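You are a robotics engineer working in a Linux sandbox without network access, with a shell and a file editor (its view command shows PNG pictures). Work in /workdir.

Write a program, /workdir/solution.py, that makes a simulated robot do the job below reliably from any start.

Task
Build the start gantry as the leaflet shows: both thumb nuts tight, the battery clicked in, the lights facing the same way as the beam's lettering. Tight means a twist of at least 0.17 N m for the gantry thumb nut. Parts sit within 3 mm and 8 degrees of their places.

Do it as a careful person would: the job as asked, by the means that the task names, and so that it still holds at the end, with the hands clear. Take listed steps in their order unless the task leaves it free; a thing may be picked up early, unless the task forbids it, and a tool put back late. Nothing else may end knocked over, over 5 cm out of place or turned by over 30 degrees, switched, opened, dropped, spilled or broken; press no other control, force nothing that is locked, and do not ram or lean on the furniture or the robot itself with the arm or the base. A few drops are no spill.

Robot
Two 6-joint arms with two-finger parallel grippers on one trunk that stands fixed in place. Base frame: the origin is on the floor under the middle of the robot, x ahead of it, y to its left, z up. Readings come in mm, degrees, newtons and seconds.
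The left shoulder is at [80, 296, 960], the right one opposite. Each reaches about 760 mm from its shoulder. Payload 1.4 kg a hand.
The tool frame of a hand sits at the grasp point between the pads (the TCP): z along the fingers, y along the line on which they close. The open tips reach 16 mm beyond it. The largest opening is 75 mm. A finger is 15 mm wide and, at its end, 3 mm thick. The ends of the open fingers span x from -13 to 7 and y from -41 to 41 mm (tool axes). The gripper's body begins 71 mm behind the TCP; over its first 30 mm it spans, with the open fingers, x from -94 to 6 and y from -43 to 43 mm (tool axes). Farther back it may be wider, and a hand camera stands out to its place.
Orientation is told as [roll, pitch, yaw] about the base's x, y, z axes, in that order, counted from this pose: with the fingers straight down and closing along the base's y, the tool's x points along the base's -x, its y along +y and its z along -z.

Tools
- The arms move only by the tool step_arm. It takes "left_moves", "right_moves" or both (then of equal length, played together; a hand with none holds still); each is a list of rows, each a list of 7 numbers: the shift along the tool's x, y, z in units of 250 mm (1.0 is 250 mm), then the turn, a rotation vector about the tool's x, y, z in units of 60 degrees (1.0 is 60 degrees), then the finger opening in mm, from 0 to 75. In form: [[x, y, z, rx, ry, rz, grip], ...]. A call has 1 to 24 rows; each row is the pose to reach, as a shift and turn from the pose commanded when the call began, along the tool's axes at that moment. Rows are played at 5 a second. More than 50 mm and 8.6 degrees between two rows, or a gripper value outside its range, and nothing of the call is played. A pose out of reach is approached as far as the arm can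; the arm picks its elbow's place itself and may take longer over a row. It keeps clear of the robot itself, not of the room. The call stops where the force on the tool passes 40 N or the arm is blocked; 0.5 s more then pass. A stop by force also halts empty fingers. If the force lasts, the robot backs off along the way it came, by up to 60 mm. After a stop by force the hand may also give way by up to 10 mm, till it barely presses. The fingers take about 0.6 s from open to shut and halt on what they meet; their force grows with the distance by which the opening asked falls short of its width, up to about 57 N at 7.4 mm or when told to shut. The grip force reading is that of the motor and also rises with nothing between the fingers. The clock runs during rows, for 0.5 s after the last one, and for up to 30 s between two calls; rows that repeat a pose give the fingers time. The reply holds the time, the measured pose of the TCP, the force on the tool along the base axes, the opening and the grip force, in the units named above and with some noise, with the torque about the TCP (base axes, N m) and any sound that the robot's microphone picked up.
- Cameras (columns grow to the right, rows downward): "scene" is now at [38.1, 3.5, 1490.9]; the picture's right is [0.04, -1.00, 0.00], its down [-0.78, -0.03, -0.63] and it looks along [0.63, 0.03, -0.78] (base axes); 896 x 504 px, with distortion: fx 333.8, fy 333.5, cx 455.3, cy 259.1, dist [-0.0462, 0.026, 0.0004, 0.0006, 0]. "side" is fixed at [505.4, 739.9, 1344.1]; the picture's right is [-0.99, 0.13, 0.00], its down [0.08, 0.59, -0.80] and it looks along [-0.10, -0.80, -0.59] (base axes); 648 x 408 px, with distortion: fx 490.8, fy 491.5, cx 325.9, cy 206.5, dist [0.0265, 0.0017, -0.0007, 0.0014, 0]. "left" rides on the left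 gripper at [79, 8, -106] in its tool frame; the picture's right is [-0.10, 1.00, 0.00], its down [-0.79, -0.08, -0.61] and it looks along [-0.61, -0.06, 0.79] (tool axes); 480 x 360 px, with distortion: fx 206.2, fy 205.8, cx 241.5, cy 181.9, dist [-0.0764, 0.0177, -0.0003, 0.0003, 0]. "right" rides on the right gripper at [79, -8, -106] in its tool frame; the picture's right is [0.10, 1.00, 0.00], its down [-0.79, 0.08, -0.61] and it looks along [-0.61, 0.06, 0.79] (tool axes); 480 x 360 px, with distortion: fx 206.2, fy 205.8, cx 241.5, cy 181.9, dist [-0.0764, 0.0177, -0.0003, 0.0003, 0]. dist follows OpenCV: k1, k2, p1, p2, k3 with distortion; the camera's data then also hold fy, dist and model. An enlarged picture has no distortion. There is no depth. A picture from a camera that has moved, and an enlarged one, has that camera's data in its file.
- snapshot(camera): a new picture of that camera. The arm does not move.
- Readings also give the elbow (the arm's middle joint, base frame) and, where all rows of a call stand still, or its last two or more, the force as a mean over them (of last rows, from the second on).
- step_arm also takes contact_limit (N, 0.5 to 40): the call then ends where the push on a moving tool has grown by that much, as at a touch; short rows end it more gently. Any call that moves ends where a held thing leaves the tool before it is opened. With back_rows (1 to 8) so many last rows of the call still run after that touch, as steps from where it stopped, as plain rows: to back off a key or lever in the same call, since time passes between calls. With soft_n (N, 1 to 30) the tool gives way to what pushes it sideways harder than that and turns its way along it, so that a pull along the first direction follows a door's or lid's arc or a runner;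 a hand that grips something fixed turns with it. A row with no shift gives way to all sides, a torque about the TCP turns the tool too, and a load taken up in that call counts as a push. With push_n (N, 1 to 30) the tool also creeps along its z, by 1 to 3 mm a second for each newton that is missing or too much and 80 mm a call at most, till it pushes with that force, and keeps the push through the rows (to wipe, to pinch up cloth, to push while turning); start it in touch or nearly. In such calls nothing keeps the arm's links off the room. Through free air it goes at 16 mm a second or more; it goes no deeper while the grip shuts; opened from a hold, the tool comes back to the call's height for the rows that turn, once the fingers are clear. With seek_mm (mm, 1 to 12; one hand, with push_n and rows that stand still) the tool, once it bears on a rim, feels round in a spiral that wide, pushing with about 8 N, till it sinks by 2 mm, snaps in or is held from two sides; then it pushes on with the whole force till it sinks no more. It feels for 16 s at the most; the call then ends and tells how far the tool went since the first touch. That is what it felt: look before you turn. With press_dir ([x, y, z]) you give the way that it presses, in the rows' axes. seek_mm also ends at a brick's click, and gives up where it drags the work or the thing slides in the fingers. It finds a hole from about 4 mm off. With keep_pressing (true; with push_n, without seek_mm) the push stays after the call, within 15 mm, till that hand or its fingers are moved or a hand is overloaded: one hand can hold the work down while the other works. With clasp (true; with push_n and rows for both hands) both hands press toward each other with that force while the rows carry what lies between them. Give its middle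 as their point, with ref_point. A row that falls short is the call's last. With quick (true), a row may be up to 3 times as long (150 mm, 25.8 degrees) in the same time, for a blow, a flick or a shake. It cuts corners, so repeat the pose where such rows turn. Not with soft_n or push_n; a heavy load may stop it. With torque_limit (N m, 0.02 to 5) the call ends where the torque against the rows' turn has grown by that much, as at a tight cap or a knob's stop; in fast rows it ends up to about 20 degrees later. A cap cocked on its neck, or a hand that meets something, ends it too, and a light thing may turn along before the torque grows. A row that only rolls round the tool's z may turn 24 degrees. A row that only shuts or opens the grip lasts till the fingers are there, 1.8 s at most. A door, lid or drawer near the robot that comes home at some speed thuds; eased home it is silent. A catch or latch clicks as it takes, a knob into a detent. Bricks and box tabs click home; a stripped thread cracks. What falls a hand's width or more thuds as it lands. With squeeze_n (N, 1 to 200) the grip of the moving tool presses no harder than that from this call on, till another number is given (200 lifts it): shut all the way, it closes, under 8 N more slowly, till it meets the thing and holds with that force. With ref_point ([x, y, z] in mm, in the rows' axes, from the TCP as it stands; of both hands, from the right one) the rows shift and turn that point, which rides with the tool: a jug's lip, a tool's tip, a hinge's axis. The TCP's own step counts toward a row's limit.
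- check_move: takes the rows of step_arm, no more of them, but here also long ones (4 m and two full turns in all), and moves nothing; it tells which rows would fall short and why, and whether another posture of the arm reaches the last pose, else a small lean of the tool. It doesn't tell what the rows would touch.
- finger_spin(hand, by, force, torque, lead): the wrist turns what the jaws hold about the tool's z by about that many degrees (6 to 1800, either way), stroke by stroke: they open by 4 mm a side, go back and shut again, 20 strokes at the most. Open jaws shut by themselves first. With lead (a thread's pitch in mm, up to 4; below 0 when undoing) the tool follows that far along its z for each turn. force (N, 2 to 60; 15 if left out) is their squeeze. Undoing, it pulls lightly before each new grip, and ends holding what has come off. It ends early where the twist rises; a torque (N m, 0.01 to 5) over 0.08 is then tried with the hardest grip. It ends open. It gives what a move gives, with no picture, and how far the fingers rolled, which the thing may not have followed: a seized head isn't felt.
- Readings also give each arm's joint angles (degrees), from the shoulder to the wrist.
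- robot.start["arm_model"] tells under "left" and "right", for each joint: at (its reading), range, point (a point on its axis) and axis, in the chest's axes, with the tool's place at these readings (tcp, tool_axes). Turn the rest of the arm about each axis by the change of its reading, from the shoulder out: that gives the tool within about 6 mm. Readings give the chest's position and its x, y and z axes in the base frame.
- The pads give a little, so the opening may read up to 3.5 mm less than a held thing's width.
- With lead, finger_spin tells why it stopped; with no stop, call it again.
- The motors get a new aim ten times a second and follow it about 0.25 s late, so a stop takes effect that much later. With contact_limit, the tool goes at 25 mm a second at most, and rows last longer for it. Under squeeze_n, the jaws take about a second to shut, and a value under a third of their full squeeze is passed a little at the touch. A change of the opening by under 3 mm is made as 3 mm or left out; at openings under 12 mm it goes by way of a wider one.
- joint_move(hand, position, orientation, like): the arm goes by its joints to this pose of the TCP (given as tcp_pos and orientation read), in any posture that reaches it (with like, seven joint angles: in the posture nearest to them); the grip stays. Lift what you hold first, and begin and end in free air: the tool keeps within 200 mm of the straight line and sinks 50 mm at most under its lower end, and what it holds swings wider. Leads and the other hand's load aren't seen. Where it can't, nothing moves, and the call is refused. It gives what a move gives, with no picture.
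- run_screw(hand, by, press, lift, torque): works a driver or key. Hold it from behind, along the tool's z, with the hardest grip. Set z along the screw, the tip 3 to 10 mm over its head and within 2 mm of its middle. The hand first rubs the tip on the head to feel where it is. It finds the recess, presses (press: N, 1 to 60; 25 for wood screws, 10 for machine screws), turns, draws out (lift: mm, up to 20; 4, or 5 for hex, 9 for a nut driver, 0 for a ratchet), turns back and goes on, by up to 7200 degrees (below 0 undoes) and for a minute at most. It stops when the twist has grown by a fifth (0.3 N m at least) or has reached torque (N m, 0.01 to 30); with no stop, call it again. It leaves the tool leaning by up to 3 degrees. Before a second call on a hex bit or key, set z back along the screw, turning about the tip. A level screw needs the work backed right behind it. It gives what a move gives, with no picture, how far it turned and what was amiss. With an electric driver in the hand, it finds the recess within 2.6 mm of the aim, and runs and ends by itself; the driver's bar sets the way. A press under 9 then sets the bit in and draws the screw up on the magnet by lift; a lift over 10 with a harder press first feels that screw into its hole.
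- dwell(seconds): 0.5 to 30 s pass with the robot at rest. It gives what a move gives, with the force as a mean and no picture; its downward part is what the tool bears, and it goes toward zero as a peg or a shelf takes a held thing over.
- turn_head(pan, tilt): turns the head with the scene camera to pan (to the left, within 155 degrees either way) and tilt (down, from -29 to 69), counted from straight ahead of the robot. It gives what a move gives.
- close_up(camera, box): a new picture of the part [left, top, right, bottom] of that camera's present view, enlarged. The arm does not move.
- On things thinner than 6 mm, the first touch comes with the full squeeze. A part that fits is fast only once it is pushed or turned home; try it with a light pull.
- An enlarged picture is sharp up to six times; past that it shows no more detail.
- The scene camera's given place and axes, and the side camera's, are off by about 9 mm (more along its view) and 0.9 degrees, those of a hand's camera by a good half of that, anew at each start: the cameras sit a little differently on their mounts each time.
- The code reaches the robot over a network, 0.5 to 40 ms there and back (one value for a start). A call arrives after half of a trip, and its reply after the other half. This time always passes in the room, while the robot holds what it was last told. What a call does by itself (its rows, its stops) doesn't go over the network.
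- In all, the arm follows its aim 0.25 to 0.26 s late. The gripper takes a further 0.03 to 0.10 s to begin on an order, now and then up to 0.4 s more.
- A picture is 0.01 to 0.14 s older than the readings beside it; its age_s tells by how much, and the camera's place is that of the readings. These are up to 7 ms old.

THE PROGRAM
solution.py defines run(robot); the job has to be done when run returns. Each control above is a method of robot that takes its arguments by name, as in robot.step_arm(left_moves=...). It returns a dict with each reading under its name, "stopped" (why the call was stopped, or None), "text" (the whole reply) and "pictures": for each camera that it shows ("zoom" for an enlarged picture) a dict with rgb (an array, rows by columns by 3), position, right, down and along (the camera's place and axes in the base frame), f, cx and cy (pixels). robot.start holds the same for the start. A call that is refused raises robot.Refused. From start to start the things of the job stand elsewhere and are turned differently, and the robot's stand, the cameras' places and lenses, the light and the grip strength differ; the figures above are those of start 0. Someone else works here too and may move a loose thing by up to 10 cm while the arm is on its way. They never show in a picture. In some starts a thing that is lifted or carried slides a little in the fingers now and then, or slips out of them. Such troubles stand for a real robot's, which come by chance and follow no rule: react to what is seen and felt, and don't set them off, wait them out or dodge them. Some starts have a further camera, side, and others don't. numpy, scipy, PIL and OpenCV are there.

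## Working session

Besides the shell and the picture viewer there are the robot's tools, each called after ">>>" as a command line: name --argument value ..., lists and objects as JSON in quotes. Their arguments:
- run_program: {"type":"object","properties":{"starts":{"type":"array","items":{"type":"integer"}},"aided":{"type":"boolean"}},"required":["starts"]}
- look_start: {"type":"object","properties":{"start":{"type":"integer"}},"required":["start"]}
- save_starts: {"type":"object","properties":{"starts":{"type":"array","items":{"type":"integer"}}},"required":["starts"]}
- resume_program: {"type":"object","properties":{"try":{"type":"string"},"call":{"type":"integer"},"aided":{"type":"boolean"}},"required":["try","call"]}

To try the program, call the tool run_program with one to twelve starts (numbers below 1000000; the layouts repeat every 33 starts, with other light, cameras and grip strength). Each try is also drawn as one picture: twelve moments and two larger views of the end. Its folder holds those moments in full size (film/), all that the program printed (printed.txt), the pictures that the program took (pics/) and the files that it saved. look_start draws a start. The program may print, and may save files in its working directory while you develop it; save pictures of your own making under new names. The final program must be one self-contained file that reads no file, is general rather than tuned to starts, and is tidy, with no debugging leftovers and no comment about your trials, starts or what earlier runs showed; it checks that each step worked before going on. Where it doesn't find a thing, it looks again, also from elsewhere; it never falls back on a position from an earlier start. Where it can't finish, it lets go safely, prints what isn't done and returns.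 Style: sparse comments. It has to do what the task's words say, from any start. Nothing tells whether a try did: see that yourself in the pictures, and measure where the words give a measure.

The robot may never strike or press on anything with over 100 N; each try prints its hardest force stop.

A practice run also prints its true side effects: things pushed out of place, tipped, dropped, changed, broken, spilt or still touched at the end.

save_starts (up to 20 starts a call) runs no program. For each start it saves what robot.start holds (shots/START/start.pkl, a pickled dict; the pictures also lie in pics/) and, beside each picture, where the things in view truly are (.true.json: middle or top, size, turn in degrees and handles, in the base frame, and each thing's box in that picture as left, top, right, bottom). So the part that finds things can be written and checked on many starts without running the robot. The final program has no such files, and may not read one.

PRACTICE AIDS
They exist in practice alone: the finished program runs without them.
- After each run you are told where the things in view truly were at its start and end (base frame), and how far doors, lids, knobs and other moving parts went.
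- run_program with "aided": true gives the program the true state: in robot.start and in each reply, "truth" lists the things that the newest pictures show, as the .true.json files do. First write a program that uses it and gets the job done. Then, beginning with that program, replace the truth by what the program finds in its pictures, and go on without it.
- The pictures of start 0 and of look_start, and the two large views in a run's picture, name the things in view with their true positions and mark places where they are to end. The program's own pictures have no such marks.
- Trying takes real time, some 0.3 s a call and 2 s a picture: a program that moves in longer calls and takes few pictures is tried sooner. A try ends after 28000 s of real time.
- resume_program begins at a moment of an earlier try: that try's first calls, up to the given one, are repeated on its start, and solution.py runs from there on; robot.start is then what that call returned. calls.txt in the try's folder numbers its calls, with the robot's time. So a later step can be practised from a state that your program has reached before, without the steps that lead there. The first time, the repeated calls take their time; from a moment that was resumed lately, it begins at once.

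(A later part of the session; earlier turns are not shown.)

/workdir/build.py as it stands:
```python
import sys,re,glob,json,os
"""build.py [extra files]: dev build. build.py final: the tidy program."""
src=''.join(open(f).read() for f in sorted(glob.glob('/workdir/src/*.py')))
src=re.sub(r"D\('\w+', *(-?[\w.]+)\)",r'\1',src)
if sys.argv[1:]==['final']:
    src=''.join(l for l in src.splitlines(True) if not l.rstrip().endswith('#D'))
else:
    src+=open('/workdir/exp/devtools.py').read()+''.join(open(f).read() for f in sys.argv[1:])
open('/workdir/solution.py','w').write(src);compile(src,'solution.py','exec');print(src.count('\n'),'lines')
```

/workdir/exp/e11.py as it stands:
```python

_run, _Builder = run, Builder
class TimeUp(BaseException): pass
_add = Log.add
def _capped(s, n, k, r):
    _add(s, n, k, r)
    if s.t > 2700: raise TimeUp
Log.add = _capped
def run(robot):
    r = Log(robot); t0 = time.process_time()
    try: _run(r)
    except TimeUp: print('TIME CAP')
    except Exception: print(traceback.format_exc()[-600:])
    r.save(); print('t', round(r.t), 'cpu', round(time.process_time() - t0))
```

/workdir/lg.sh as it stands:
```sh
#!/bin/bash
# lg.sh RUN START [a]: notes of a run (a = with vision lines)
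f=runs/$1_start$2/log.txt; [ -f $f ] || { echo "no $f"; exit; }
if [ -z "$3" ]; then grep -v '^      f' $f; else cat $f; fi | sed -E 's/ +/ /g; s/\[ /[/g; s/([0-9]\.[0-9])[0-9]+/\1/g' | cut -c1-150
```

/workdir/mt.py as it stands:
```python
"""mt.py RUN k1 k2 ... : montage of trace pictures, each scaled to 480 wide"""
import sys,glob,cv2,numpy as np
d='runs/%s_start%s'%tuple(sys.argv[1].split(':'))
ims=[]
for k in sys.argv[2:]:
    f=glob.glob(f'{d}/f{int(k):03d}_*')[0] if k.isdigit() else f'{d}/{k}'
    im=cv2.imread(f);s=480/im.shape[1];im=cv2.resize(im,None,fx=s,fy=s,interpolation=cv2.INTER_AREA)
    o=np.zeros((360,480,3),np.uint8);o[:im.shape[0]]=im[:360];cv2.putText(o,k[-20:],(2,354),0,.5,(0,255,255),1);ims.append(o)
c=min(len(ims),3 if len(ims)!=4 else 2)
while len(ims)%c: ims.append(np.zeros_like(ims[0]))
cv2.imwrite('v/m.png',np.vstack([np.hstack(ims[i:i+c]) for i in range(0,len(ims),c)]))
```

```bash
cd /workdir && ./lg.sh 038 168 | grep -B32 -A22 "did not go in"; ./lg.sh 038 183 | grep -B6 -A6 "fell short"; ./lg.sh 038 189 | grep -B8 -A5 "not free"
```

```text
 364 [387] pressed [1.5 -0.5 -0.8 -0.2 -0.1 0.0]
 369 [395] seated ['left camera', 'right camera'] [0.8 -0.1 -0.1 -0.6 -0.0 0.1]
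 369 [396] == nut 1: left cost 2.6 tilt 30 stop None
 381 [404] TROUBLE the nut 1 is no longer there
 387 [411] == nut 1: left cost 2.6 tilt 15 stop None
 403 [424] width 23.9 of 25.2 force 56.2
 419 [432] witness merit 0.9 of 14 from [51.6 -232.7 23.2]
 452 [477] aligned 3 [-0. -0.5 13.4 2.2 -0.8 -1.5] way [0.1 -0.0] sd [0.2 0.5 0.2 0.3 0.2 1.2 ]
 453 [478] sunk [-0.8 0.4 10.2 2.9 -0.4 -1.5]
 458 [479] wiggled [-0.5 -0.0 9.4 2.9 -0.5 -1.6]
 458 [483] seen [0.1 -0.2 10.9 2.8 -0.4 -1.6]
 458 [483] felt [0.2 -0.2 9.6 2.8 -0.4 -1.6]
 471 [511] aligned 3 [-0.2 -0.1 11.7 1.0 -0.8 -0.2] way [0.1 -0.0] sd [0.2 0.5 0.4 0.3 0.2 1.0]
 472 [512] sunk [-1.2 0.4 10.0 1.6 -0.2 -0.2]
 477 [513] wiggled [-0.2 0.1 9.9 1.6 -0.3 -0.2]
 477 [517] seen [-0.1 -0.1 11.1 1.5 -0.5 -0.0]
 477 [517] felt [0.0 -0.1 9.6 1.5 -0.5 -0.0]
 481 [529] aligned 1 [-0.4 -0.6 13.7 0.1 -0.7 0.1] way [0.1 -0.0] sd [0.1 0.3 0.1 0.3 0.2 0.9]
 483 [530] sunk [-1.2 0.0 10.5 0.7 -0.3 0.2]
 488 [531] wiggled [-0.2 -0.2 10.0 0.7 -0.4 0.2]
 488 [535] seen [-0.6 -0.4 11.5 0.6 -0.5 0.2]
 488 [535] felt [-0.4 -0.4 9.7 0.6 -0.5 0.2]
 512 [575] aligned 3 [0.9 -0.7 12.9 0.1 1.7 0.3] way [0.1 -0.0] sd [0.2 0.4 0.2 0.4 0.2 1.2]
 514 [577] sunk [-0.8 -0.4 12.1 1.0 3.7 0.7 ]
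 519 [578] wiggled [-0. -0.4 11.5 1.1 3.6 0.7]
 519 [582] seen [0.6 -0.8 13.1 1.0 3.4 0.9]
 519 [582] felt [0.5 -0.9 9.8 1.0 3.4 0.9]
 542 [621] aligned 3 [-0.0 0.7 13.2 -0.2 3.5 0.2 ] way [0.1 -0.0] sd [0.2 0.4 0.2 0.4 0.3 1.2]
 544 [623] sunk [-2.0 1.2 11.7 0.8 5.4 0.5 ]
 549 [624] wiggled [-1.5 1.3 11.1 0.8 5.3 0.3]
 549 [628] seen [-0.5 0.9 12.7 0.6 5.0 0.6 ]
 549 [628] felt [-0.5 0.7 9.7 0.6 5.0 0.6 ]
 552 [631] TROUBLE the nut 1 did not go in
 563 [641] witness merit 0.9 of 34 from [-112.0 -199.9 58.9]
 582 [671] aligned 3 [0.1 -0.2 12.7 -0.3 0.2 -0.9] way [0.1 -0.0] sd [0.1 0.2 0.1 0.2 0.2 2.5]
 584 [672] sunk [-0.0 -0.2 0.5 0.9 0.2 -0.9]
 584 [676] seen [-0.3 -1.2 0.8 0.8 0.0 -1.1]
 584 [676] felt [-0.0 -0.9 -0.3 0.8 0.0 -1.2]
 585 [681] pressed [-0.5 -1.1 0.7 0.8 -1.1 -5.0]
 590 [689] seated ['left camera', 'right camera'] [0.2 0.0 0.5 -0.1 -1.4 0.5]
 590 [689] == screw nut 1 left stroke 241.7
 613 [703] stroke off [1.5 2.5 -2.1 0.0 -0.0 0.9] lag 1.6 m 0.0
 622 [708] nut [-0.0 0.1 5.9] base [427.9 18.8 ] 84.7
 639 [714] stroke off [2.5 4.1 -0.3 0.0 -0.4 1.0] lag 1.6 m 0.1
 648 [719] nut [-0.1 0.1 5.8] base [427.5 18.8] 84.6
 660 [723] stroke off [2.4 3.6 -1.0 0.0 -0.7 1.1] lag 1.8 m 0.0
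 669 [728] nut [-0.1 0.1 5.3] base [427.9 18.8] 84.6
 683 [732] stroke off [2.2 4.2 -1.5 0.1 -0.2 0.9] lag 1.4 m 0.0
 692 [737] nut [-0.2 0.1 4.7] base [427.7 18.7] 84.6
 706 [740] stroke off [2.7 4.7 -1.2 0.3 -0.2 0.8] lag 1.3 m 0.1
 715 [745] nut [-0.2 0.1 4.1] base [427.7 18.3] 84.6
 716 [746] width 24.2 of 25.2 force 56.0
 723 [752] twists [0. 0.0 0.0 0.0 0.0 0.0 0.0] turned 14.1
 735 [756] stroke off [2.1 3.5 -0.0 0.1 -0.4 0.8] lag 1.5 m 0.1
 744 [761] nut [-0.2 0.1 3.4] base [427.6 18.4] 84.6
 615 [532] stroke off [-0.1 1.5 -1.4 1.1 -0.3 162.4] lag 1.0 m 0.0
 619 [536] nut [-0.4 -0.0 0.8] base [408.6 -18.3] 93.7
 621 [537] width 24.4 of 25.2 force 53.9
 638 [552] twists [0. 0.2 0.2 0.1 0.2 0.2 0.2 0.3 0.3 0.3 0.3 0.3 0.3 0.3 0.4 0.3] turned 20.2
 641 [557] seated ['left camera'] [-0.0 0.2 0.2 -0.1 -0.6 -0.6]
 641 [558] == nut 2: right cost 2.6 tilt 30 stop None
 658 [569] TROUBLE a move fell short
 659 [573] == nut 2: right cost 3.1 tilt 15 stop None
 677 [587] width 24.4 of 25.2 force 54.2
 684 [593] witness merit 0.9 of 6 from [-121.9 203.2 25.0]
 696 [613] aligned 2 [0.1 -0.1 12.9 0.4 -0.5 0.4] way [0.1 0.0] sd [0.2 0.3 0.1 0.3 0.2 0.5]
 697 [614] sunk [0.8 1.0 0.9 2.1 -0.6 0.4]
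 697 [618] seen [0.9 0.4 1.3 2.0 -0.9 0.3]
 707 [604] nut [-0.2 -0.0 0.9] base [381.2 -25.1] 89.6
 715 [606] SAYS stopped in row 13 (left hand): the torque grew by the amount asked; the commanded pose is []
 715 [607] stroke off [0.6 2.0 -0.4 1.0 -0.8 156.4] lag 0.2 m 0.0
 720 [611] nut [-0.3 -0.0 0.7] base [381.2 -25.2] 89.6
 721 [612] width 24.5 of 25.2 force 49.5
 741 [630] twists [0. 0.2 0.2 0.2 0.2 0.3 0.3 0.3 0.3 0.3 0.3 0.3 0.3 0.2 0.2 0.3 0.3 0.4 0.4] turned 25.9
 745 [635] seated ['left camera'] [0.0 0.2 0.2 0.0 -1.0 -0.4]
 745 [636] == nut 2: right cost 5.4 tilt 38 stop None
 760 [646] TROUBLE the nut 2 is not free to be taken so
 762 [650] == battery blocks nut 2: left 9.6 to [480. 257. 748.5]
 782 [665] width 25.5 of 26.0 force 50.0
 799 [677] put down at height 0.0 off [-5.2 2.8 0.3 0.6 1.2 0.1]
 802 [682] == shove nut 2 left 4.0 tilt 30 by [46.5 -80.5 0. ] 3
 833 [708] == nut 2: right cost 2.6 tilt 30 stop None
```

```bash
cd /workdir && python3 build.py exp/e11.py
```

```text
3126 lines
```

>>> run_program --starts '[199,200,205,206,207,208,211,212,214,215,204,229]'

```text
start 199: the program ran to its end; ended at 1371 s after 1166 calls; force stops 0; side effects: none; picture: runs/040_start199/film.png
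truly, at the start (base frame, mm): gantry base middle [579.0, 66.0, 820.0], turned 80.0 degrees; gantry beam middle [400.0, 202.0, 751.0], turned 91.0 degrees; truss tower middle [580.0, 254.0, 800.0], turned -93.0 degrees; truss tower middle [632.0, 346.0, 800.0], turned -93.0 degrees; red start light middle [464.0, -63.0, 760.0], turned -78.0 degrees; yellow start light middle [472.0, -271.0, 760.0], turned -106.0 degrees; green start light middle [464.0, 31.0, 760.0], turned 17.0 degrees; chequered flag middle [528.0, -158.0, 784.0], turned -116.0 degrees; gantry thumb nut middle [460.0, 112.0, 746.0], turned 41.0 degrees; gantry thumb nut middle [532.0, 319.0, 746.0], turned -136.0 degrees; block battery middle [403.0, 392.0, 749.0], turned 84.0 degrees
truly, at the end (base frame, mm): gantry base middle [395.0, 38.0, 820.0], turned 92.0 degrees; gantry beam middle [395.0, 37.0, 878.0], turned -89.0 degrees; truss tower middle [392.0, 163.0, 807.0], turned -88.0 degrees; truss tower middle [398.0, -87.0, 807.0], turned -178.0 degrees; red start light middle [392.0, 67.0, 891.0], turned -89.0 degrees; yellow start light middle [393.0, 37.0, 891.0], turned -88.0 degrees; green start light middle [394.0, 7.0, 891.0], turned -88.0 degrees; chequered flag middle [397.0, -49.0, 915.0], turned -88.0 degrees; gantry thumb nut middle [399.0, -87.0, 889.0], turned 151.0 degrees; gantry thumb nut middle [392.0, 163.0, 889.0], turned -147.0 degrees; block battery middle [393.0, 109.0, 906.0], turned -89.0 degrees
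truly, parts that move: pedal bin lid turns from 0 (shut) to 94 (open) degrees: -0 at the start, -0 to -0 on the way, -0 at the end
The nut 1 stood a twist of 0.41 N m.
The nut 2 stood a twist of 0.41 N m.
The battery clicked in.
The gantry is built.
t 1370 cpu 91

start 200: the program ran to its end; ended at 1588 s after 1396 calls; force stops 0; side effects: none; picture: runs/040_start200/film.png
truly, at the start (base frame, mm): gantry base middle [486.0, 32.0, 820.0], turned -88.0 degrees; gantry beam middle [321.0, 0.0, 751.0], turned -95.0 degrees; truss tower middle [401.0, 181.0, 800.0], turned -127.0 degrees; truss tower middle [642.0, 275.0, 800.0], turned -87.0 degrees; red start light middle [382.0, -63.0, 760.0], turned 74.0 degrees; yellow start light middle [335.0, -201.0, 760.0], turned 123.0 degrees; green start light middle [270.0, -388.0, 760.0], turned -34.0 degrees; chequered flag middle [471.0, -222.0, 784.0], turned -114.0 degrees; gantry thumb nut middle [259.0, 84.0, 746.0], turned -178.0 degrees; gantry thumb nut middle [406.0, 68.0, 746.0], turned 154.0 degrees; block battery middle [424.0, 368.0, 749.0], turned 25.0 degrees; start gantry leaflet middle [634.0, -43.0, 883.0], turned -87.0 degrees
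truly, at the end (base frame, mm): gantry base middle [337.0, 10.0, 820.0], turned -89.0 degrees; gantry beam middle [336.0, 9.0, 878.0], turned -89.0 degrees; truss tower middle [333.0, 135.0, 807.0], turned 1.0 degrees; truss tower middle [339.0, -115.0, 807.0], turned -178.0 degrees; red start light middle [334.0, 40.0, 891.0], turned -89.0 degrees; yellow start light middle [335.0, 9.0, 891.0], turned -88.0 degrees; green start light middle [335.0, -20.0, 891.0], turned -89.0 degrees; chequered flag middle [339.0, -77.0, 915.0], turned -87.0 degrees; gantry thumb nut middle [340.0, -115.0, 889.0], turned 84.0 degrees; gantry thumb nut middle [334.0, 135.0, 889.0], turned 132.0 degrees; block battery middle [335.0, 81.0, 906.0], turned -88.0 degrees
truly, parts that move: pedal bin lid turns from 0 (shut) to 94 (open) degrees: -0 at the start, -0 to -0 on the way, -0 at the end
Trying again: the tower 2 did not go in.
Trying again: the beam is no longer there.
The nut 1 stood a twist of 0.41 N m.
The nut 2 stood a twist of 0.40 N m.
The battery clicked in.
The gantry is built.
t 1587 cpu 102

start 205: the program ran to its end; ended at 1437 s after 1227 calls; force stops 0; side effects: none; picture: runs/040_start205/film.png
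truly, at the start (base frame, mm): gantry base middle [452.0, 15.0, 820.0], turned -88.0 degrees; gantry beam middle [269.0, 172.0, 751.0], turned -90.0 degrees; truss tower middle [418.0, 280.0, 800.0], turned -79.0 degrees; truss tower middle [656.0, 235.0, 800.0], turned -91.0 degrees; red start light middle [475.0, -263.0, 760.0], turned 160.0 degrees; yellow start light middle [536.0, -51.0, 760.0], turned 79.0 degrees; green start light middle [344.0, 2.0, 760.0], turned 6.0 degrees; chequered flag middle [352.0, -37.0, 784.0], turned 175.0 degrees; gantry thumb nut middle [368.0, 163.0, 746.0], turned -70.0 degrees; gantry thumb nut middle [530.0, 136.0, 746.0], turned -145.0 degrees; block battery middle [407.0, 378.0, 749.0], turned 36.0 degrees; start gantry leaflet middle [653.0, -31.0, 883.0], turned -91.0 degrees
truly, at the end (base frame, mm): gantry base middle [424.0, 16.0, 820.0], turned -95.0 degrees; gantry beam middle [424.0, 16.0, 878.0], turned -95.0 degrees; truss tower middle [435.0, 140.0, 807.0], turned -95.0 degrees; truss tower middle [413.0, -108.0, 807.0], turned -95.0 degrees; red start light middle [425.0, 46.0, 891.0], turned -95.0 degrees; yellow start light middle [422.0, 16.0, 891.0], turned -95.0 degrees; green start light middle [420.0, -14.0, 891.0], turned -95.0 degrees; chequered flag middle [416.0, -70.0, 915.0], turned -96.0 degrees; gantry thumb nut middle [413.0, -109.0, 889.0], turned -124.0 degrees; gantry thumb nut middle [435.0, 140.0, 889.0], turned -94.0 degrees; block battery middle [430.0, 88.0, 906.0], turned 86.0 degrees
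truly, parts that move: pedal bin lid turns from 0 (shut) to 94 (open) degrees: -0 at the start, -0 to -0 on the way, -0 at the end
Trying again: the flag is no longer there.
The nut 1 stood a twist of 0.41 N m.
The nut 2 stood a twist of 0.39 N m.
The battery clicked in.
The gantry is built.
t 1436 cpu 92

start 206: the program ran to its end; ended at 1287 s after 1111 calls; force stops 0; side effects: none; picture: runs/040_start206/film.png
truly, at the start (base frame, mm): gantry base middle [460.0, -30.0, 820.0], turned -90.0 degrees; gantry beam middle [309.0, -153.0, 751.0], turned -99.0 degrees; truss tower middle [398.0, 169.0, 800.0], turned -82.0 degrees; truss tower middle [537.0, 208.0, 800.0], turned -99.0 degrees; red start light middle [375.0, -246.0, 760.0], turned 102.0 degrees; yellow start light middle [453.0, -230.0, 760.0], turned 101.0 degrees; green start light middle [559.0, 30.0, 760.0], turned -1.0 degrees; chequered flag middle [502.0, -404.0, 784.0], turned -116.0 degrees; gantry thumb nut middle [485.0, 209.0, 746.0], turned -150.0 degrees; gantry thumb nut middle [329.0, 43.0, 746.0], turned 65.0 degrees; block battery middle [537.0, -126.0, 749.0], turned 99.0 degrees
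truly, at the end (base frame, mm): gantry base middle [404.0, -23.0, 820.0], turned -89.0 degrees; gantry beam middle [404.0, -24.0, 878.0], turned -89.0 degrees; truss tower middle [406.0, -149.0, 807.0], turned -89.0 degrees; truss tower middle [402.0, 102.0, 807.0], turned -89.0 degrees; red start light middle [402.0, 6.0, 891.0], turned -89.0 degrees; yellow start light middle [402.0, -24.0, 891.0], turned -89.0 degrees; green start light middle [403.0, -54.0, 891.0], turned -88.0 degrees; chequered flag middle [405.0, -110.0, 915.0], turned -88.0 degrees; gantry thumb nut middle [403.0, 102.0, 889.0], turned -163.0 degrees; gantry thumb nut middle [406.0, -148.0, 889.0], turned -38.0 degrees; block battery middle [403.0, 48.0, 906.0], turned 91.0 degrees
truly, parts that move: pedal bin lid turns from 0 (shut) to 94 (open) degrees: -0 at the start, -0 to -0 on the way, -0 at the end
The nut 1 stood a twist of 0.39 N m.
The nut 2 stood a twist of 0.39 N m.
The battery clicked in.
The gantry is built.
t 1286 cpu 73

start 207: the program ran to its end; ended at 1263 s after 1081 calls; force stops 0; side effects: none; picture: runs/040_start207/film.png
truly, at the start (base frame, mm): gantry base middle [462.0, 33.0, 820.0], turned -86.0 degrees; gantry beam middle [313.0, 112.0, 751.0], turned -63.0 degrees; truss tower middle [420.0, 273.0, 800.0], turned -91.0 degrees; truss tower middle [624.0, 329.0, 800.0], turned -119.0 degrees; red start light middle [379.0, -398.0, 760.0], turned 105.0 degrees; yellow start light middle [332.0, -242.0, 760.0], turned 2.0 degrees; green start light middle [364.0, -183.0, 760.0], turned 69.0 degrees; chequered flag middle [391.0, -260.0, 784.0], turned -20.0 degrees; gantry thumb nut middle [529.0, 233.0, 746.0], turned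 24.0 degrees; gantry thumb nut middle [350.0, 380.0, 746.0], turned -108.0 degrees; block battery middle [433.0, 326.0, 749.0], turned -2.0 degrees; start gantry leaflet middle [663.0, -50.0, 883.0], turned -91.0 degrees
truly, at the end (base frame, mm): gantry base middle [387.0, 39.0, 820.0], turned -91.0 degrees; gantry beam middle [387.0, 40.0, 878.0], turned 89.0 degrees; truss tower middle [389.0, 165.0, 807.0], turned -91.0 degrees; truss tower middle [385.0, -85.0, 807.0], turned 179.0 degrees; red start light middle [389.0, 9.0, 891.0], turned 88.0 degrees; yellow start light middle [389.0, 40.0, 891.0], turned 89.0 degrees; green start light middle [390.0, 69.0, 891.0], turned 89.0 degrees; chequered flag middle [389.0, 125.0, 915.0], turned 89.0 degrees; gantry thumb nut middle [389.0, 164.0, 889.0], turned 21.0 degrees; gantry thumb nut middle [385.0, -86.0, 889.0], turned 115.0 degrees; block battery middle [386.0, -32.0, 906.0], turned -91.0 degrees
truly, parts that move: pedal bin lid turns from 0 (shut) to 94 (open) degrees: -0 at the start, -0 to -0 on the way, -0 at the end
The nut 1 stood a twist of 0.41 N m.
The nut 2 stood a twist of 0.39 N m.
The battery clicked in.
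The gantry is built.
t 1262 cpu 75

start 208: the program ran to its end; ended at 1390 s after 1265 calls; force stops 0; side effects: none; picture: runs/040_start208/film.png
truly, at the start (base frame, mm): gantry base middle [463.0, 5.0, 820.0], turned -90.0 degrees; gantry beam middle [545.0, -112.0, 751.0], turned 94.0 degrees; truss tower middle [444.0, 283.0, 800.0], turned -122.0 degrees; truss tower middle [582.0, 373.0, 800.0], turned -93.0 degrees; red start light middle [578.0, -353.0, 760.0], turned 67.0 degrees; yellow start light middle [361.0, -164.0, 760.0], turned 43.0 degrees; green start light middle [345.0, -51.0, 760.0], turned -148.0 degrees; chequered flag middle [447.0, -192.0, 784.0], turned -6.0 degrees; gantry thumb nut middle [593.0, 111.0, 746.0], turned -173.0 degrees; gantry thumb nut middle [464.0, 365.0, 746.0], turned -139.0 degrees; block battery middle [358.0, 31.0, 749.0], turned 124.0 degrees; start gantry leaflet middle [704.0, 57.0, 883.0], turned -92.0 degrees
truly, at the end (base frame, mm): gantry base middle [369.0, 41.0, 820.0], turned -90.0 degrees; gantry beam middle [369.0, 41.0, 878.0], turned 90.0 degrees; truss tower middle [369.0, 167.0, 807.0], turned -90.0 degrees; truss tower middle [370.0, -84.0, 807.0], turned -180.0 degrees; red start light middle [370.0, 11.0, 891.0], turned 90.0 degrees; yellow start light middle [371.0, 41.0, 891.0], turned 91.0 degrees; green start light middle [370.0, 71.0, 891.0], turned 90.0 degrees; chequered flag middle [369.0, 127.0, 915.0], turned 90.0 degrees; gantry thumb nut middle [369.0, 166.0, 889.0], turned -166.0 degrees; gantry thumb nut middle [370.0, -84.0, 889.0], turned -44.0 degrees; block battery middle [369.0, -31.0, 906.0], turned 90.0 degrees
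truly, parts that move: pedal bin lid turns from 0 (shut) to 94 (open) degrees: -0 at the start, -0 to -0 on the way, -0 at the end
The nut 1 stood a twist of 0.39 N m.
Trying again: the nut 2 is no longer there.
The nut 2 stood a twist of 0.39 N m.
The battery clicked in.
The gantry is built.
t 1388 cpu 80

start 211: the program ran to its end; ended at 1278 s after 1113 calls; force stops 0; side effects: none; picture: runs/040_start211/film.png
truly, at the start (base frame, mm): gantry base middle [480.0, 41.0, 820.0], turned -91.0 degrees; gantry beam middle [359.0, 151.0, 751.0], turned -110.0 degrees; truss tower middle [528.0, 344.0, 800.0], turned -114.0 degrees; truss tower middle [593.0, 333.0, 800.0], turned -67.0 degrees; red start light middle [569.0, 46.0, 760.0], turned 42.0 degrees; yellow start light middle [374.0, -62.0, 760.0], turned -72.0 degrees; green start light middle [538.0, -245.0, 752.0], turned 100.0 degrees; chequered flag middle [380.0, -153.0, 784.0], turned -103.0 degrees; gantry thumb nut middle [460.0, 360.0, 746.0], turned -146.0 degrees; gantry thumb nut middle [607.0, 432.0, 746.0], turned 69.0 degrees; block battery middle [376.0, 430.0, 749.0], turned -169.0 degrees
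truly, at the end (base frame, mm): gantry base middle [419.0, 41.0, 820.0], turned -109.0 degrees; gantry beam middle [419.0, 40.0, 878.0], turned -109.0 degrees; truss tower middle [379.0, -78.0, 807.0], turned -109.0 degrees; truss tower middle [459.0, 159.0, 807.0], turned -109.0 degrees; red start light middle [427.0, 69.0, 891.0], turned -109.0 degrees; yellow start light middle [417.0, 41.0, 891.0], turned -108.0 degrees; green start light middle [408.0, 12.0, 891.0], turned -108.0 degrees; chequered flag middle [392.0, -42.0, 915.0], turned -108.0 degrees; gantry thumb nut middle [379.0, -78.0, 889.0], turned 85.0 degrees; gantry thumb nut middle [459.0, 159.0, 889.0], turned 21.0 degrees; block battery middle [442.0, 108.0, 906.0], turned 72.0 degrees
truly, parts that move: pedal bin lid turns from 0 (shut) to 94 (open) degrees: -0 at the start, -0 to -0 on the way, -0 at the end
The nut 1 stood a twist of 0.41 N m.
The nut 2 stood a twist of 0.45 N m.
The battery clicked in.
The gantry is built.
t 1276 cpu 72

start 212: the program ran to its end; ended at 1353 s after 1158 calls; force stops 0; side effects: none; picture: runs/040_start212/film.png
truly, at the start (base frame, mm): gantry base middle [561.0, 17.0, 820.0], turned 76.0 degrees; gantry beam middle [426.0, 42.0, 751.0], turned -99.0 degrees; truss tower middle [589.0, 280.0, 800.0], turned -64.0 degrees; truss tower middle [527.0, 245.0, 800.0], turned -48.0 degrees; red start light middle [457.0, -287.0, 752.0], turned -138.0 degrees; yellow start light middle [411.0, -146.0, 760.0], turned -86.0 degrees; green start light middle [576.0, -313.0, 752.0], turned 81.0 degrees; chequered flag middle [448.0, -226.0, 784.0], turned -50.0 degrees; gantry thumb nut middle [391.0, 251.0, 746.0], turned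 14.0 degrees; gantry thumb nut middle [344.0, 129.0, 746.0], turned -20.0 degrees; block battery middle [493.0, 307.0, 749.0], turned 12.0 degrees; start gantry leaflet middle [747.0, 21.0, 883.0], turned -84.0 degrees
truly, at the end (base frame, mm): gantry base middle [412.0, 50.0, 820.0], turned 80.0 degrees; gantry beam middle [412.0, 49.0, 878.0], turned -100.0 degrees; truss tower middle [390.0, -73.0, 807.0], turned -10.0 degrees; truss tower middle [433.0, 173.0, 807.0], turned -10.0 degrees; red start light middle [415.0, 80.0, 891.0], turned -100.0 degrees; yellow start light middle [410.0, 50.0, 891.0], turned -99.0 degrees; green start light middle [405.0, 20.0, 891.0], turned -100.0 degrees; chequered flag middle [397.0, -36.0, 915.0], turned -99.0 degrees; gantry thumb nut middle [434.0, 173.0, 889.0], turned -42.0 degrees; gantry thumb nut middle [391.0, -73.0, 889.0], turned -105.0 degrees; block battery middle [425.0, 120.0, 906.0], turned 81.0 degrees
truly, parts that move: pedal bin lid turns from 0 (shut) to 94 (open) degrees: -0 at the start, -0 to -0 on the way, -0 at the end
The nut 1 stood a twist of 0.39 N m.
The nut 2 stood a twist of 0.42 N m.
The battery clicked in.
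The gantry is built.
t 1352 cpu 83

start 214: the program ran to its end; ended at 1332 s after 1126 calls; force stops 0; side effects: none; picture: runs/040_start214/film.png
truly, at the start (base frame, mm): gantry base middle [494.0, 16.0, 820.0], turned -87.0 degrees; gantry beam middle [418.0, -110.0, 751.0], turned -91.0 degrees; truss tower middle [568.0, 214.0, 800.0], turned -104.0 degrees; truss tower middle [580.0, 152.0, 800.0], turned -83.0 degrees; red start light middle [555.0, -320.0, 760.0], turned -115.0 degrees; yellow start light middle [333.0, -123.0, 760.0], turned -105.0 degrees; green start light middle [486.0, -187.0, 760.0], turned 134.0 degrees; chequered flag middle [332.0, -237.0, 784.0], turned 25.0 degrees; gantry thumb nut middle [583.0, 79.0, 746.0], turned -119.0 degrees; gantry thumb nut middle [510.0, 302.0, 746.0], turned -85.0 degrees; block battery middle [366.0, 163.0, 749.0], turned -131.0 degrees; start gantry leaflet middle [700.0, -8.0, 883.0], turned -89.0 degrees
truly, at the end (base frame, mm): gantry base middle [402.0, -34.0, 820.0], turned -86.0 degrees; gantry beam middle [402.0, -34.0, 878.0], turned -86.0 degrees; truss tower middle [394.0, 91.0, 807.0], turned -86.0 degrees; truss tower middle [410.0, -158.0, 807.0], turned -87.0 degrees; red start light middle [399.0, -4.0, 891.0], turned -85.0 degrees; yellow start light middle [401.0, -34.0, 891.0], turned -86.0 degrees; green start light middle [403.0, -64.0, 891.0], turned -87.0 degrees; chequered flag middle [407.0, -120.0, 915.0], turned -87.0 degrees; gantry thumb nut middle [395.0, 91.0, 889.0], turned -110.0 degrees; gantry thumb nut middle [410.0, -158.0, 889.0], turned -115.0 degrees; block battery middle [398.0, 38.0, 906.0], turned 94.0 degrees
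truly, parts that move: pedal bin lid turns from 0 (shut) to 94 (open) degrees: -0 at the start, -0 to -0 on the way, -0 at the end
The nut 1 stood a twist of 0.39 N m.
The nut 2 stood a twist of 0.39 N m.
The battery clicked in.
The gantry is built.
t 1330 cpu 84

start 215: the program ran to its end; ended at 1394 s after 1219 calls; force stops 0; side effects: none; picture: runs/040_start215/film.png
truly, at the start (base frame, mm): gantry base middle [460.0, 7.0, 820.0], turned -93.0 degrees; gantry beam middle [298.0, -136.0, 751.0], turned 91.0 degrees; truss tower middle [436.0, 299.0, 800.0], turned -64.0 degrees; truss tower middle [596.0, 328.0, 800.0], turned -89.0 degrees; red start light middle [546.0, -274.0, 760.0], turned 125.0 degrees; yellow start light middle [361.0, -64.0, 760.0], turned -35.0 degrees; green start light middle [470.0, -264.0, 760.0], turned 85.0 degrees; chequered flag middle [465.0, -187.0, 784.0], turned 1.0 degrees; gantry thumb nut middle [546.0, 43.0, 746.0], turned 115.0 degrees; gantry thumb nut middle [245.0, 194.0, 746.0], turned 104.0 degrees; block battery middle [357.0, 169.0, 749.0], turned 66.0 degrees; start gantry leaflet middle [665.0, 59.0, 883.0], turned -90.0 degrees
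truly, at the end (base frame, mm): gantry base middle [423.0, 7.0, 820.0], turned -97.0 degrees; gantry beam middle [423.0, 8.0, 878.0], turned 83.0 degrees; truss tower middle [438.0, 131.0, 807.0], turned -97.0 degrees; truss tower middle [408.0, -117.0, 807.0], turned -96.0 degrees; red start light middle [421.0, -22.0, 891.0], turned 82.0 degrees; yellow start light middle [424.0, 7.0, 891.0], turned 82.0 degrees; green start light middle [428.0, 37.0, 891.0], turned 82.0 degrees; chequered flag middle [433.0, 93.0, 915.0], turned 84.0 degrees; gantry thumb nut middle [438.0, 131.0, 889.0], turned 173.0 degrees; gantry thumb nut middle [408.0, -117.0, 889.0], turned -4.0 degrees; block battery middle [414.0, -64.0, 906.0], turned -98.0 degrees
truly, parts that move: pedal bin lid turns from 0 (shut) to 94 (open) degrees: -0 at the start, -0 to -0 on the way, -0 at the end
The nut 1 stood a twist of 0.39 N m.
The nut 2 stood a twist of 0.39 N m.
The battery clicked in.
The gantry is built.
t 1393 cpu 79

start 204: the program ran to its end; ended at 1419 s after 1272 calls; force stops 0; side effects: none; picture: runs/040_start204/film.png
truly, at the start (base frame, mm): gantry base middle [518.0, -63.0, 820.0], turned -96.0 degrees; gantry beam middle [289.0, 94.0, 751.0], turned -82.0 degrees; truss tower middle [419.0, 193.0, 800.0], turned -61.0 degrees; truss tower middle [591.0, 362.0, 800.0], turned -74.0 degrees; red start light middle [431.0, -72.0, 760.0], turned 27.0 degrees; yellow start light middle [295.0, -133.0, 760.0], turned 60.0 degrees; green start light middle [499.0, -303.0, 760.0], turned 137.0 degrees; chequered flag middle [324.0, -220.0, 749.0], turned 118.0 degrees; gantry thumb nut middle [283.0, 334.0, 746.0], turned -65.0 degrees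; gantry thumb nut middle [471.0, 345.0, 746.0], turned 171.0 degrees; block battery middle [504.0, 140.0, 749.0], turned 103.0 degrees; start gantry leaflet middle [665.0, 78.0, 883.0], turned -90.0 degrees
truly, at the end (base frame, mm): gantry base middle [352.0, 63.0, 820.0], turned -91.0 degrees; gantry beam middle [352.0, 63.0, 878.0], turned 89.0 degrees; truss tower middle [354.0, 188.0, 807.0], turned 90.0 degrees; truss tower middle [351.0, -62.0, 807.0], turned 180.0 degrees; red start light middle [354.0, 33.0, 891.0], turned 89.0 degrees; yellow start light middle [354.0, 63.0, 891.0], turned 90.0 degrees; green start light middle [354.0, 93.0, 891.0], turned 88.0 degrees; chequered flag middle [353.0, 150.0, 915.0], turned 90.0 degrees; gantry thumb nut middle [351.0, -62.0, 889.0], turned -110.0 degrees; gantry thumb nut middle [354.0, 188.0, 889.0], turned 141.0 degrees; block battery middle [352.0, -9.0, 906.0], turned 91.0 degrees
truly, parts that move: pedal bin lid turns from 0 (shut) to 94 (open) degrees: -0 at the start, -0 to -0 on the way, -0 at the end
The nut 1 stood a twist of 0.40 N m.
The nut 2 stood a twist of 0.39 N m.
The battery clicked in.
Trying again: the green light is no longer there.
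The gantry is built.
t 1418 cpu 97

start 229: the program ran to its end; ended at 1027 s after 1350 calls; force stops 0; side effects: none; picture: runs/040_start229/film.png
truly, at the start (base frame, mm): gantry base middle [461.0, 50.0, 820.0], turned -76.0 degrees; gantry beam middle [266.0, 170.0, 751.0], turned -99.0 degrees; truss tower middle [596.0, 299.0, 800.0], turned -107.0 degrees; truss tower middle [543.0, 421.0, 800.0], turned -49.0 degrees; red start light middle [463.0, -259.0, 760.0], turned -52.0 degrees; yellow start light middle [311.0, -99.0, 760.0], turned -14.0 degrees; green start light middle [417.0, -382.0, 751.0], turned 155.0 degrees; chequered flag middle [314.0, -259.0, 749.0], turned -141.0 degrees; gantry thumb nut middle [354.0, 183.0, 746.0], turned 93.0 degrees; gantry thumb nut middle [432.0, 319.0, 746.0], turned -43.0 degrees; block battery middle [586.0, 363.0, 749.0], turned 139.0 degrees; start gantry leaflet middle [628.0, 37.0, 883.0], turned -88.0 degrees
truly, at the end (base frame, mm): gantry base middle [382.0, 12.0, 828.0], turned -90.0 degrees; gantry beam middle [266.0, 170.0, 751.0], turned -99.0 degrees; truss tower middle [493.0, -87.0, 800.0], turned -59.0 degrees; truss tower middle [543.0, 421.0, 800.0], turned -49.0 degrees; red start light middle [463.0, -259.0, 760.0], turned -52.0 degrees; yellow start light middle [311.0, -99.0, 760.0], turned -14.0 degrees; green start light middle [415.0, -469.0, 751.0], turned 158.0 degrees; chequered flag middle [314.0, -259.0, 749.0], turned -141.0 degrees; gantry thumb nut middle [354.0, 183.0, 746.0], turned 93.0 degrees; gantry thumb nut middle [432.0, 319.0, 746.0], turned -43.0 degrees; block battery middle [586.0, 363.0, 749.0], turned 139.0 degrees
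Trying again: the tower 1 did not go in.
Trying again: the tower 1 did not go in.
Trying again: the tower 1 did not go in.
Trying again: the tower 1 did not go in.
Trying again: the tower 1 did not go in.
Trying again: the tower 1 did not go in.
Could not go on: the tower 1 did not go in.
Not done: tower 1, tower 2, beam, nut 1, nut 2, battery, red light, green light, yellow light, flag.
t 1027 cpu 94
```

```bash
cd /workdir && ./lg.sh 040 229 | head -70
```

```text
 62 [56] site [400. 0.] 90 cost 4.4 from [469.0 50.1]
 62 [56] site beam [56.4 55.2]
 62 [56] leaving green light None
 89 [75] width 5.6 of 6 force 50.7
 90 [76] width 5.6 of 6 force 50.5
 92 [77] carry sag {'left': np.float64(7.0), 'right': np.float64(7.3)} weight {'left': 4.0, 'right': 4.0} off [-0.8 0.1 -7.1 0.2 0.7 -0.0]
 93 [78] carry sag {'left': np.float64(0.1), 'right': np.float64(-0.8)} weight {'left': np.float64(6.0), 'right': np.float64(6.0)} off [2.6 -0.2 -0.1 
 96 [79] carry sag {'left': np.float64(-2.1), 'right': np.float64(-4.0)} weight {'left': np.float64(6.0), 'right': np.float64(6.0)} off [4.6 -0.8 2.1 
 98 [80] carry sag {'left': np.float64(-13.6), 'right': np.float64(-19.5)} weight {'left': np.float64(6.0), 'right': np.float64(6.0)} off [4.3 -0.7 13
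 108 [89] base off site [-2.4 -3.7 0.0 -0.0 -0.0 3.1]
 108 [89] == shove green light right 5.2 tilt 10 by [-0. -93. 0.] 3
 138 [112] == tower 1: left cost 1.5 tilt 45 stop None
 155 [127] width 23.4 of 24 force 51.1
 162 [133] witness merit 0.9 of 6 from [-10.8 -227.3 69.5]
 177 [158] aligned 2 [-0.5 -0.9 155. 0.6 -0.7 0.0] way [0.1 -0.1 ] sd [0.2 0.7 0.2 0.2 0.1 0.3]
 180 [160] sunk [-0.2 -7.5 153.6 0.1 -1.4 0.6]
 185 [161] wiggled [0.1 -8.1 153.5 0.0 -1.6 0.4]
 185 [165] seen [0.2 -8.1 153.0 0.2 -1.6 0.6]
 185 [165] felt [0.3 -9.3 151.9 0.2 -1.6 0.6]
 198 [190] aligned 2 [0.2 -0.7 154.7 0. -0.3 -0.4 ] way [0.1 -0.1 ] sd [0.1 0.6 0.2 0.2 0.1 0.2]
 200 [191] sunk [0.6 -4.2 152.9 -0.0 -0.9 -0.0]
 204 [192] wiggled [0.9 -4.0 152.8 -0.0 -1.0 -0.3]
 204 [196] seen [0.8 -4.3 152.8 -0.0 -1.0 -0.1]
 204 [196] felt [0.9 -5.3 151.9 -0.0 -1.0 -0.1]
 218 [221] aligned 2 [-0.3 -0.9 155.2 0.2 -0.2 -0.0] way [0.1 -0.1 ] sd [0.1 0.6 0.2 0.2 0.1 0.2]
 220 [222] sunk [0.3 -3.5 152.8 0.2 -0.7 0.2]
 224 [223] wiggled [0.2 -3.6 152.6 0.2 -0.7 0.1]
 224 [227] seen [-0.1 -3.5 152.6 0.2 -0.7 0.2]
 224 [227] felt [-0.0 -4.3 151.9 0.2 -0.7 0.2]
 230 [240] aligned 1 [1.1 -1.2 154.0 0.4 -0.7 0.0] way [0.1 -0.1 ] sd [0.2 0.6 0.1 0.2 0.1 0.2]
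 232 [241] sunk [2.1 -6.6 152.3 -0.0 -1.3 0.5]
 236 [242] wiggled [2.4 -6.4 152.3 -0.0 -1.4 0.2]
 236 [246] seen [2. -6.4 152.5 -0.0 -1.4 0.3]
 236 [246] felt [2.0 -7.1 151.8 -0.0 -1.4 0.3]
 244 [261] aligned 1 [0.3 0.4 155.1 0.6 -0.5 -0.5] way [0.1 -0.1 ] sd [0.2 0.6 0.1 0.2 0.1 0.2]
 246 [262] sunk [1.0 -5.7 152.4 0.2 -1.2 0.1]
 250 [263] wiggled [1.4 -5.5 152.3 0.3 -1.4 -0.1]
 250 [267] seen [1.0 -5.4 152.5 0.3 -1.4 0.0]
 250 [267] felt [1.0 -6.1 151.8 0.3 -1.4 0.0]
 254 [270] TROUBLE the tower 1 did not go in
 263 [279] witness merit 0.9 of 6 from [-10.5 -227.0 69.2]
 273 [298] aligned 2 [0.0 -0.8 155.8 0.5 -0.4 -0.4] way [0.1 -0.1 ] sd [0.2 0.6 0.2 0.1 0.1 0.2]
 274 [299] sunk [1.3 -2.6 152.3 0.6 -1.0 -0.1]
 279 [300] wiggled [1.3 -2.1 152.2 0.6 -1.3 -0.4]
 279 [304] seen [0.7 -2.5 152.7 0.5 -1.2 -0.2]
 279 [304] felt [0.8 -3.4 151.9 0.5 -1.2 -0.2]
 288 [324] aligned 2 [0.3 -0.7 155.6 0.4 -0.2 0.2] way [0.1 -0.1 ] sd [0.1 0.6 0.2 0.1 0.1 0.2]
 290 [325] sunk [1.0 -2.4 152.8 0.5 -0.7 0.4]
 294 [326] wiggled [1.2 -2.2 152.7 0.5 -0.7 0.4]
 294 [330] seen [-1.2 -2.4 153.0 0.4 -0.7 0.5 ]
 294 [330] felt [-1.1 -3.5 151.9 0.4 -0.7 0.5 ]
 301 [348] aligned 2 [-0.8 -0.8 154.1 0.4 -0.8 -0.5] way [0.1 -0.1 ] sd [0.2 0.5 0.1 0.1 0.1 0.3 ]
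 303 [349] sunk [-0.2 -6.1 152.5 -0.0 -1.3 0.0]
 307 [350] wiggled [0.2 -6.8 152.5 -0.2 -1.5 -0.0]
 307 [354] seen [-1.8 -6.8 153.2 -0.2 -1.4 0.1]
 307 [354] felt [-1.7 -8.2 151.9 -0.2 -1.4 0.1]
 319 [377] aligned 2 [0.6 -1.4 155.5 0.0 -0.5 0.7] way [0.1 -0.1 ] sd [0.2 0.5 0.1 0.1 0.1 0.2]
 320 [378] sunk [1.5 -4.3 153.1 0.0 -1.1 1.1]
 325 [379] wiggled [1.5 -4.0 153.0 0.0 -1.1 0.9]
 325 [383] seen [-0.1 -3.8 153.2 0.0 -1.0 1.1]
 325 [383] felt [-0.1 -5.2 151.9 0.0 -1.0 1.1]
 336 [406] aligned 2 [-1.4 0.3 155.4 0.4 -0.7 0. ] way [0.1 -0.1 ] sd [0.1 0.2 0.1 0.1 0.1 0.2]
 338 [407] sunk [-0.0 -2.3 152.9 0.4 -1.4 0.2]
 343 [408] wiggled [0.3 -2.0 152.9 0.5 -1.6 -0.0]
 343 [412] seen [-0.3 -2. 153.3 0.4 -1.5 0.0]
 343 [412] felt [-0.2 -3.4 151.9 0.4 -1.5 0.0]
 346 [415] TROUBLE the tower 1 did not go in
 357 [427] put down at height -0.4 off [-2.9 1.0 -0.2 0.2 0.7 0.1]
 361 [432] == tower 1: left cost 1.7 tilt 30 stop None
 375 [443] width 23.6 of 24 force 51.2
```

View /workdir/runs/040_start229/film.png

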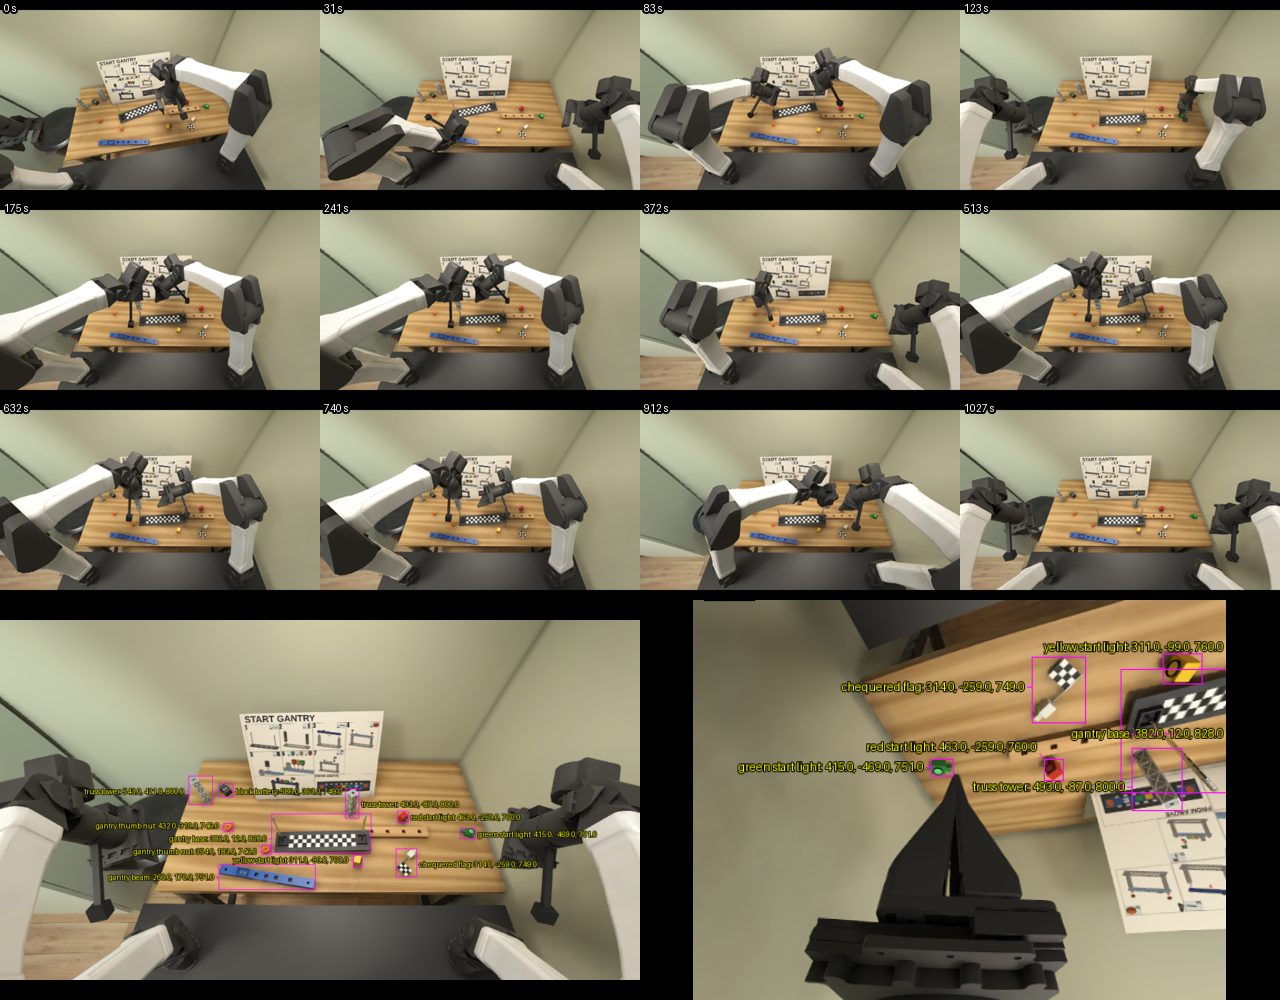

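```bash
cd /workdir && ./lg.sh 040 229 a | head -24; for d in runs/03[678]_* runs/040_*; do echo -n "$(basename $d) "; grep " rack " $d/log.txt | awk '{printf "%s %s %s %s | ",$3,$6,$7,$8}' | cut -c1-150; echo; done; grep -n "def rack_shape" -A14 src/b_shapes.py
```

```text
 f001 6 t8 scene table b0.5 c0.4 L1941 [0. 0. 0. 0. 0. 0.]
 f002 7 t8 scene leaflet b0.8 c0.8 L566 [0. 0. 0. 0. 0. 0.] id
 f003 9 t8 scene base b0.8 c0.7 L2608 [0. 0. 0. 0. 0. 0.] id
 f004 10 t8 scene beam b0.7 c0.7 L1219 [0. 0. 0. 0. 0. 0.] id
 f005 11 t8 scene rack b0.6 c0.5 L882 [0. 0. 0. 0. 0. 0.] id
 f006 12 t8 scene rack b0.6 c0.3 L862 [0. 0. 0. 0. 0. 0.] id
 f007 13 t8 scene rack b0.4 c0.0 L870 [0. 0. 0. 0. 0. 0.] id
 f008 14 t8 scene rack b0.1 c-0.9 L674 [0. 0. 0. 0. 0. 0.] id
 f009 15 t8 scene battery b0.7 c0.5 L279 [0. 0. 0. 0. 0. 0.] id
 f010 16 t8 scene flag b0.8 c0.9 L620 [0. 0. 0. 0. 0. 0.] id
 f011 17 t8 scene red light b0.7 c0.6 L190 [0. 0. 0. 0. 0. 0.] id
 f012 18 t8 scene yellow light b0.8 c0.8 L133 [0. 0. 0. 0. 0. 0.] id
 f013 19 t8 scene green light b0.6 c0.7 L182 [0. 0. 0. 0. 0. 0.] id
 f014 20 t8 scene tower 1 b0.8 c0.9 L792 [0. 0. 0. 0. 0. 0.] id
 f015 21 t8 scene tower 2 b0.8 c0.7 L548 [0. 0. 0. 0. 0. 0.] id
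 f016 22 t8 scene nut 1 b0.8 c0.9 L153 [0. 0. 0. 0. 0. 0.] id
 f017 23 t8 scene nut 2 b0.7 c0.9 L155 [0. 0. 0. 0. 0. 0.] id
 f018 26 t20 left left b0.8 c0.6 L196 [-0.6 -3.3 1.9 0.5 -0.3 -0.2]
 f019 27 t20 left base b0.8 c0.7 L2403 [-17.2 5. -18.2 1. 3.3 -0. ]
 f020 31 t28 left left b0.7 c0.5 L200 [-0. -0. 0. -0.2 0.1 -0.1]
 f021 32 t28 left base b0.8 c0.8 L1956 [-0.5 2.2 2.9 0. 0.2 0.1]
 f022 35 t32 left left b0.7 c0.5 L200 [-0.1 -0. -0. -0.1 -0. -0. ]
 f023 36 t32 left base b0.8 c0.8 L1736 [1.9 -2.7 1.6 -0.2 -0.1 0.1]
 f024 41 t43 right right b0.7 c0.4 L199 [-4.6 -3.1 1.1 -0.1 -0.3 0.1]
036_start110 t7 b0.83 c0.93 L887 | 

036_start111 t8 b0.81 c0.91 L880 | 

036_start114 t8 b0.85 c0.93 L852 | 

036_start117 t9 b0.87 c0.86 L883 | 

036_start120 t7 b0.83 c0.94 L878 | 

037_start111 t8 b0.82 c0.92 L880 | 

037_start117 t9 b0.86 c0.88 L883 | 

037_start132 t9 b0.85 c0.95 L867 | 

037_start135 t7 b0.85 c0.95 L880 | 

037_start138 t8 b0.87 c0.87 L892 | 

037_start143 t7 b0.84 c0.93 L889 | 

037_start144 t9 b0.82 c0.92 L879 | 

037_start147 t9 b0.86 c0.90 L860 | 

037_start150 t9 b0.87 c0.89 L881 | 

037_start153 t8 b0.87 c0.96 L879 | 

037_start156 t8 b0.88 c0.95 L869 | 

037_start163 t8 b0.87 c0.85 L891 | 

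038_start165 t7 b0.86 c0.95 L869 | 

038_start168 t8 b0.86 c0.96 L880 | 

038_start169 t7 b0.86 c0.93 L881 | 

038_start170 t8 b0.88 c0.92 L857 | 

038_start171 t7 b0.87 c0.90 L890 | 

038_start176 t7 b0.81 c0.94 L890 | 

038_start177 t8 b0.81 c0.94 L879 | 

038_start180 t8 b0.86 c0.93 L855 | 

038_start183 t7 b0.89 c0.89 L884 | 

038_start186 t7 b0.84 c0.96 L879 | 

038_start189 t7 b0.87 c0.96 L869 | 

038_start196 t8 b0.89 c0.90 L892 | 

040_start199 t7 b0.84 c0.96 L879 | 

040_start200 t8 b0.86 c0.90 L883 | 

040_start204 t8 b0.88 c0.89 L890 | 

040_start205 t8 b0.85 c0.90 L879 | 

040_start206 t7 b0.86 c0.90 L870 | 

040_start207 t8 b0.86 c0.84 L881 | 

040_start208 t8 b0.82 c0.78 L880 | 

040_start211 t7 b0.87 c0.94 L890 | 

040_start212 t8 b0.85 c0.95 L878 | 

040_start214 t9 b0.86 c0.93 L866 | 

040_start215 t8 b0.86 c0.89 L881 | 

040_start229 t8 b0.62 c0.53 L882 | t8 b0.62 c0.38 L862 | t8 b0.47 c0.08 L870 | t8 b0.19 c-0.97 L674 | 

268:def rack_shape():
269-    s = Shape(1.5, 4.0)
270-    s.box(-D('rackl', 104.7), D('rackl', 104.7), -D('rackw', 18), D('rackw', 18), 0, D('rackh', 16), ANY)
271-    for x in (-1.5, -0.5, 0.5, 1.5):
272-        s.mark(rectangle(-D('rackq', 5.6), D('rackq', 5.6), -D('rackq', 5.6), D('rackq', 5.6)) + (x * D('rackp', 52), 0), D('rackh', 16), SHADE)
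273-    return s.done()
274-
275-
276-def table_shape():
277-    """The table's top, from its far right corner."""
278-    s = Shape(8.0, 40.0)
279-    top = rectangle(-TABLE_DEPTH, 0, 0, TABLE_WIDTH)
280-    s.prism(top, -0.4, 0, WOOD, edges=False)
281-    s.rim(top, (0, 1, 2), WOOD, tf())
282-    return s.done()
```

```bash
cd /workdir && python3 mt.py 040:229 5 6 7 8
```

```text
(no output)
```

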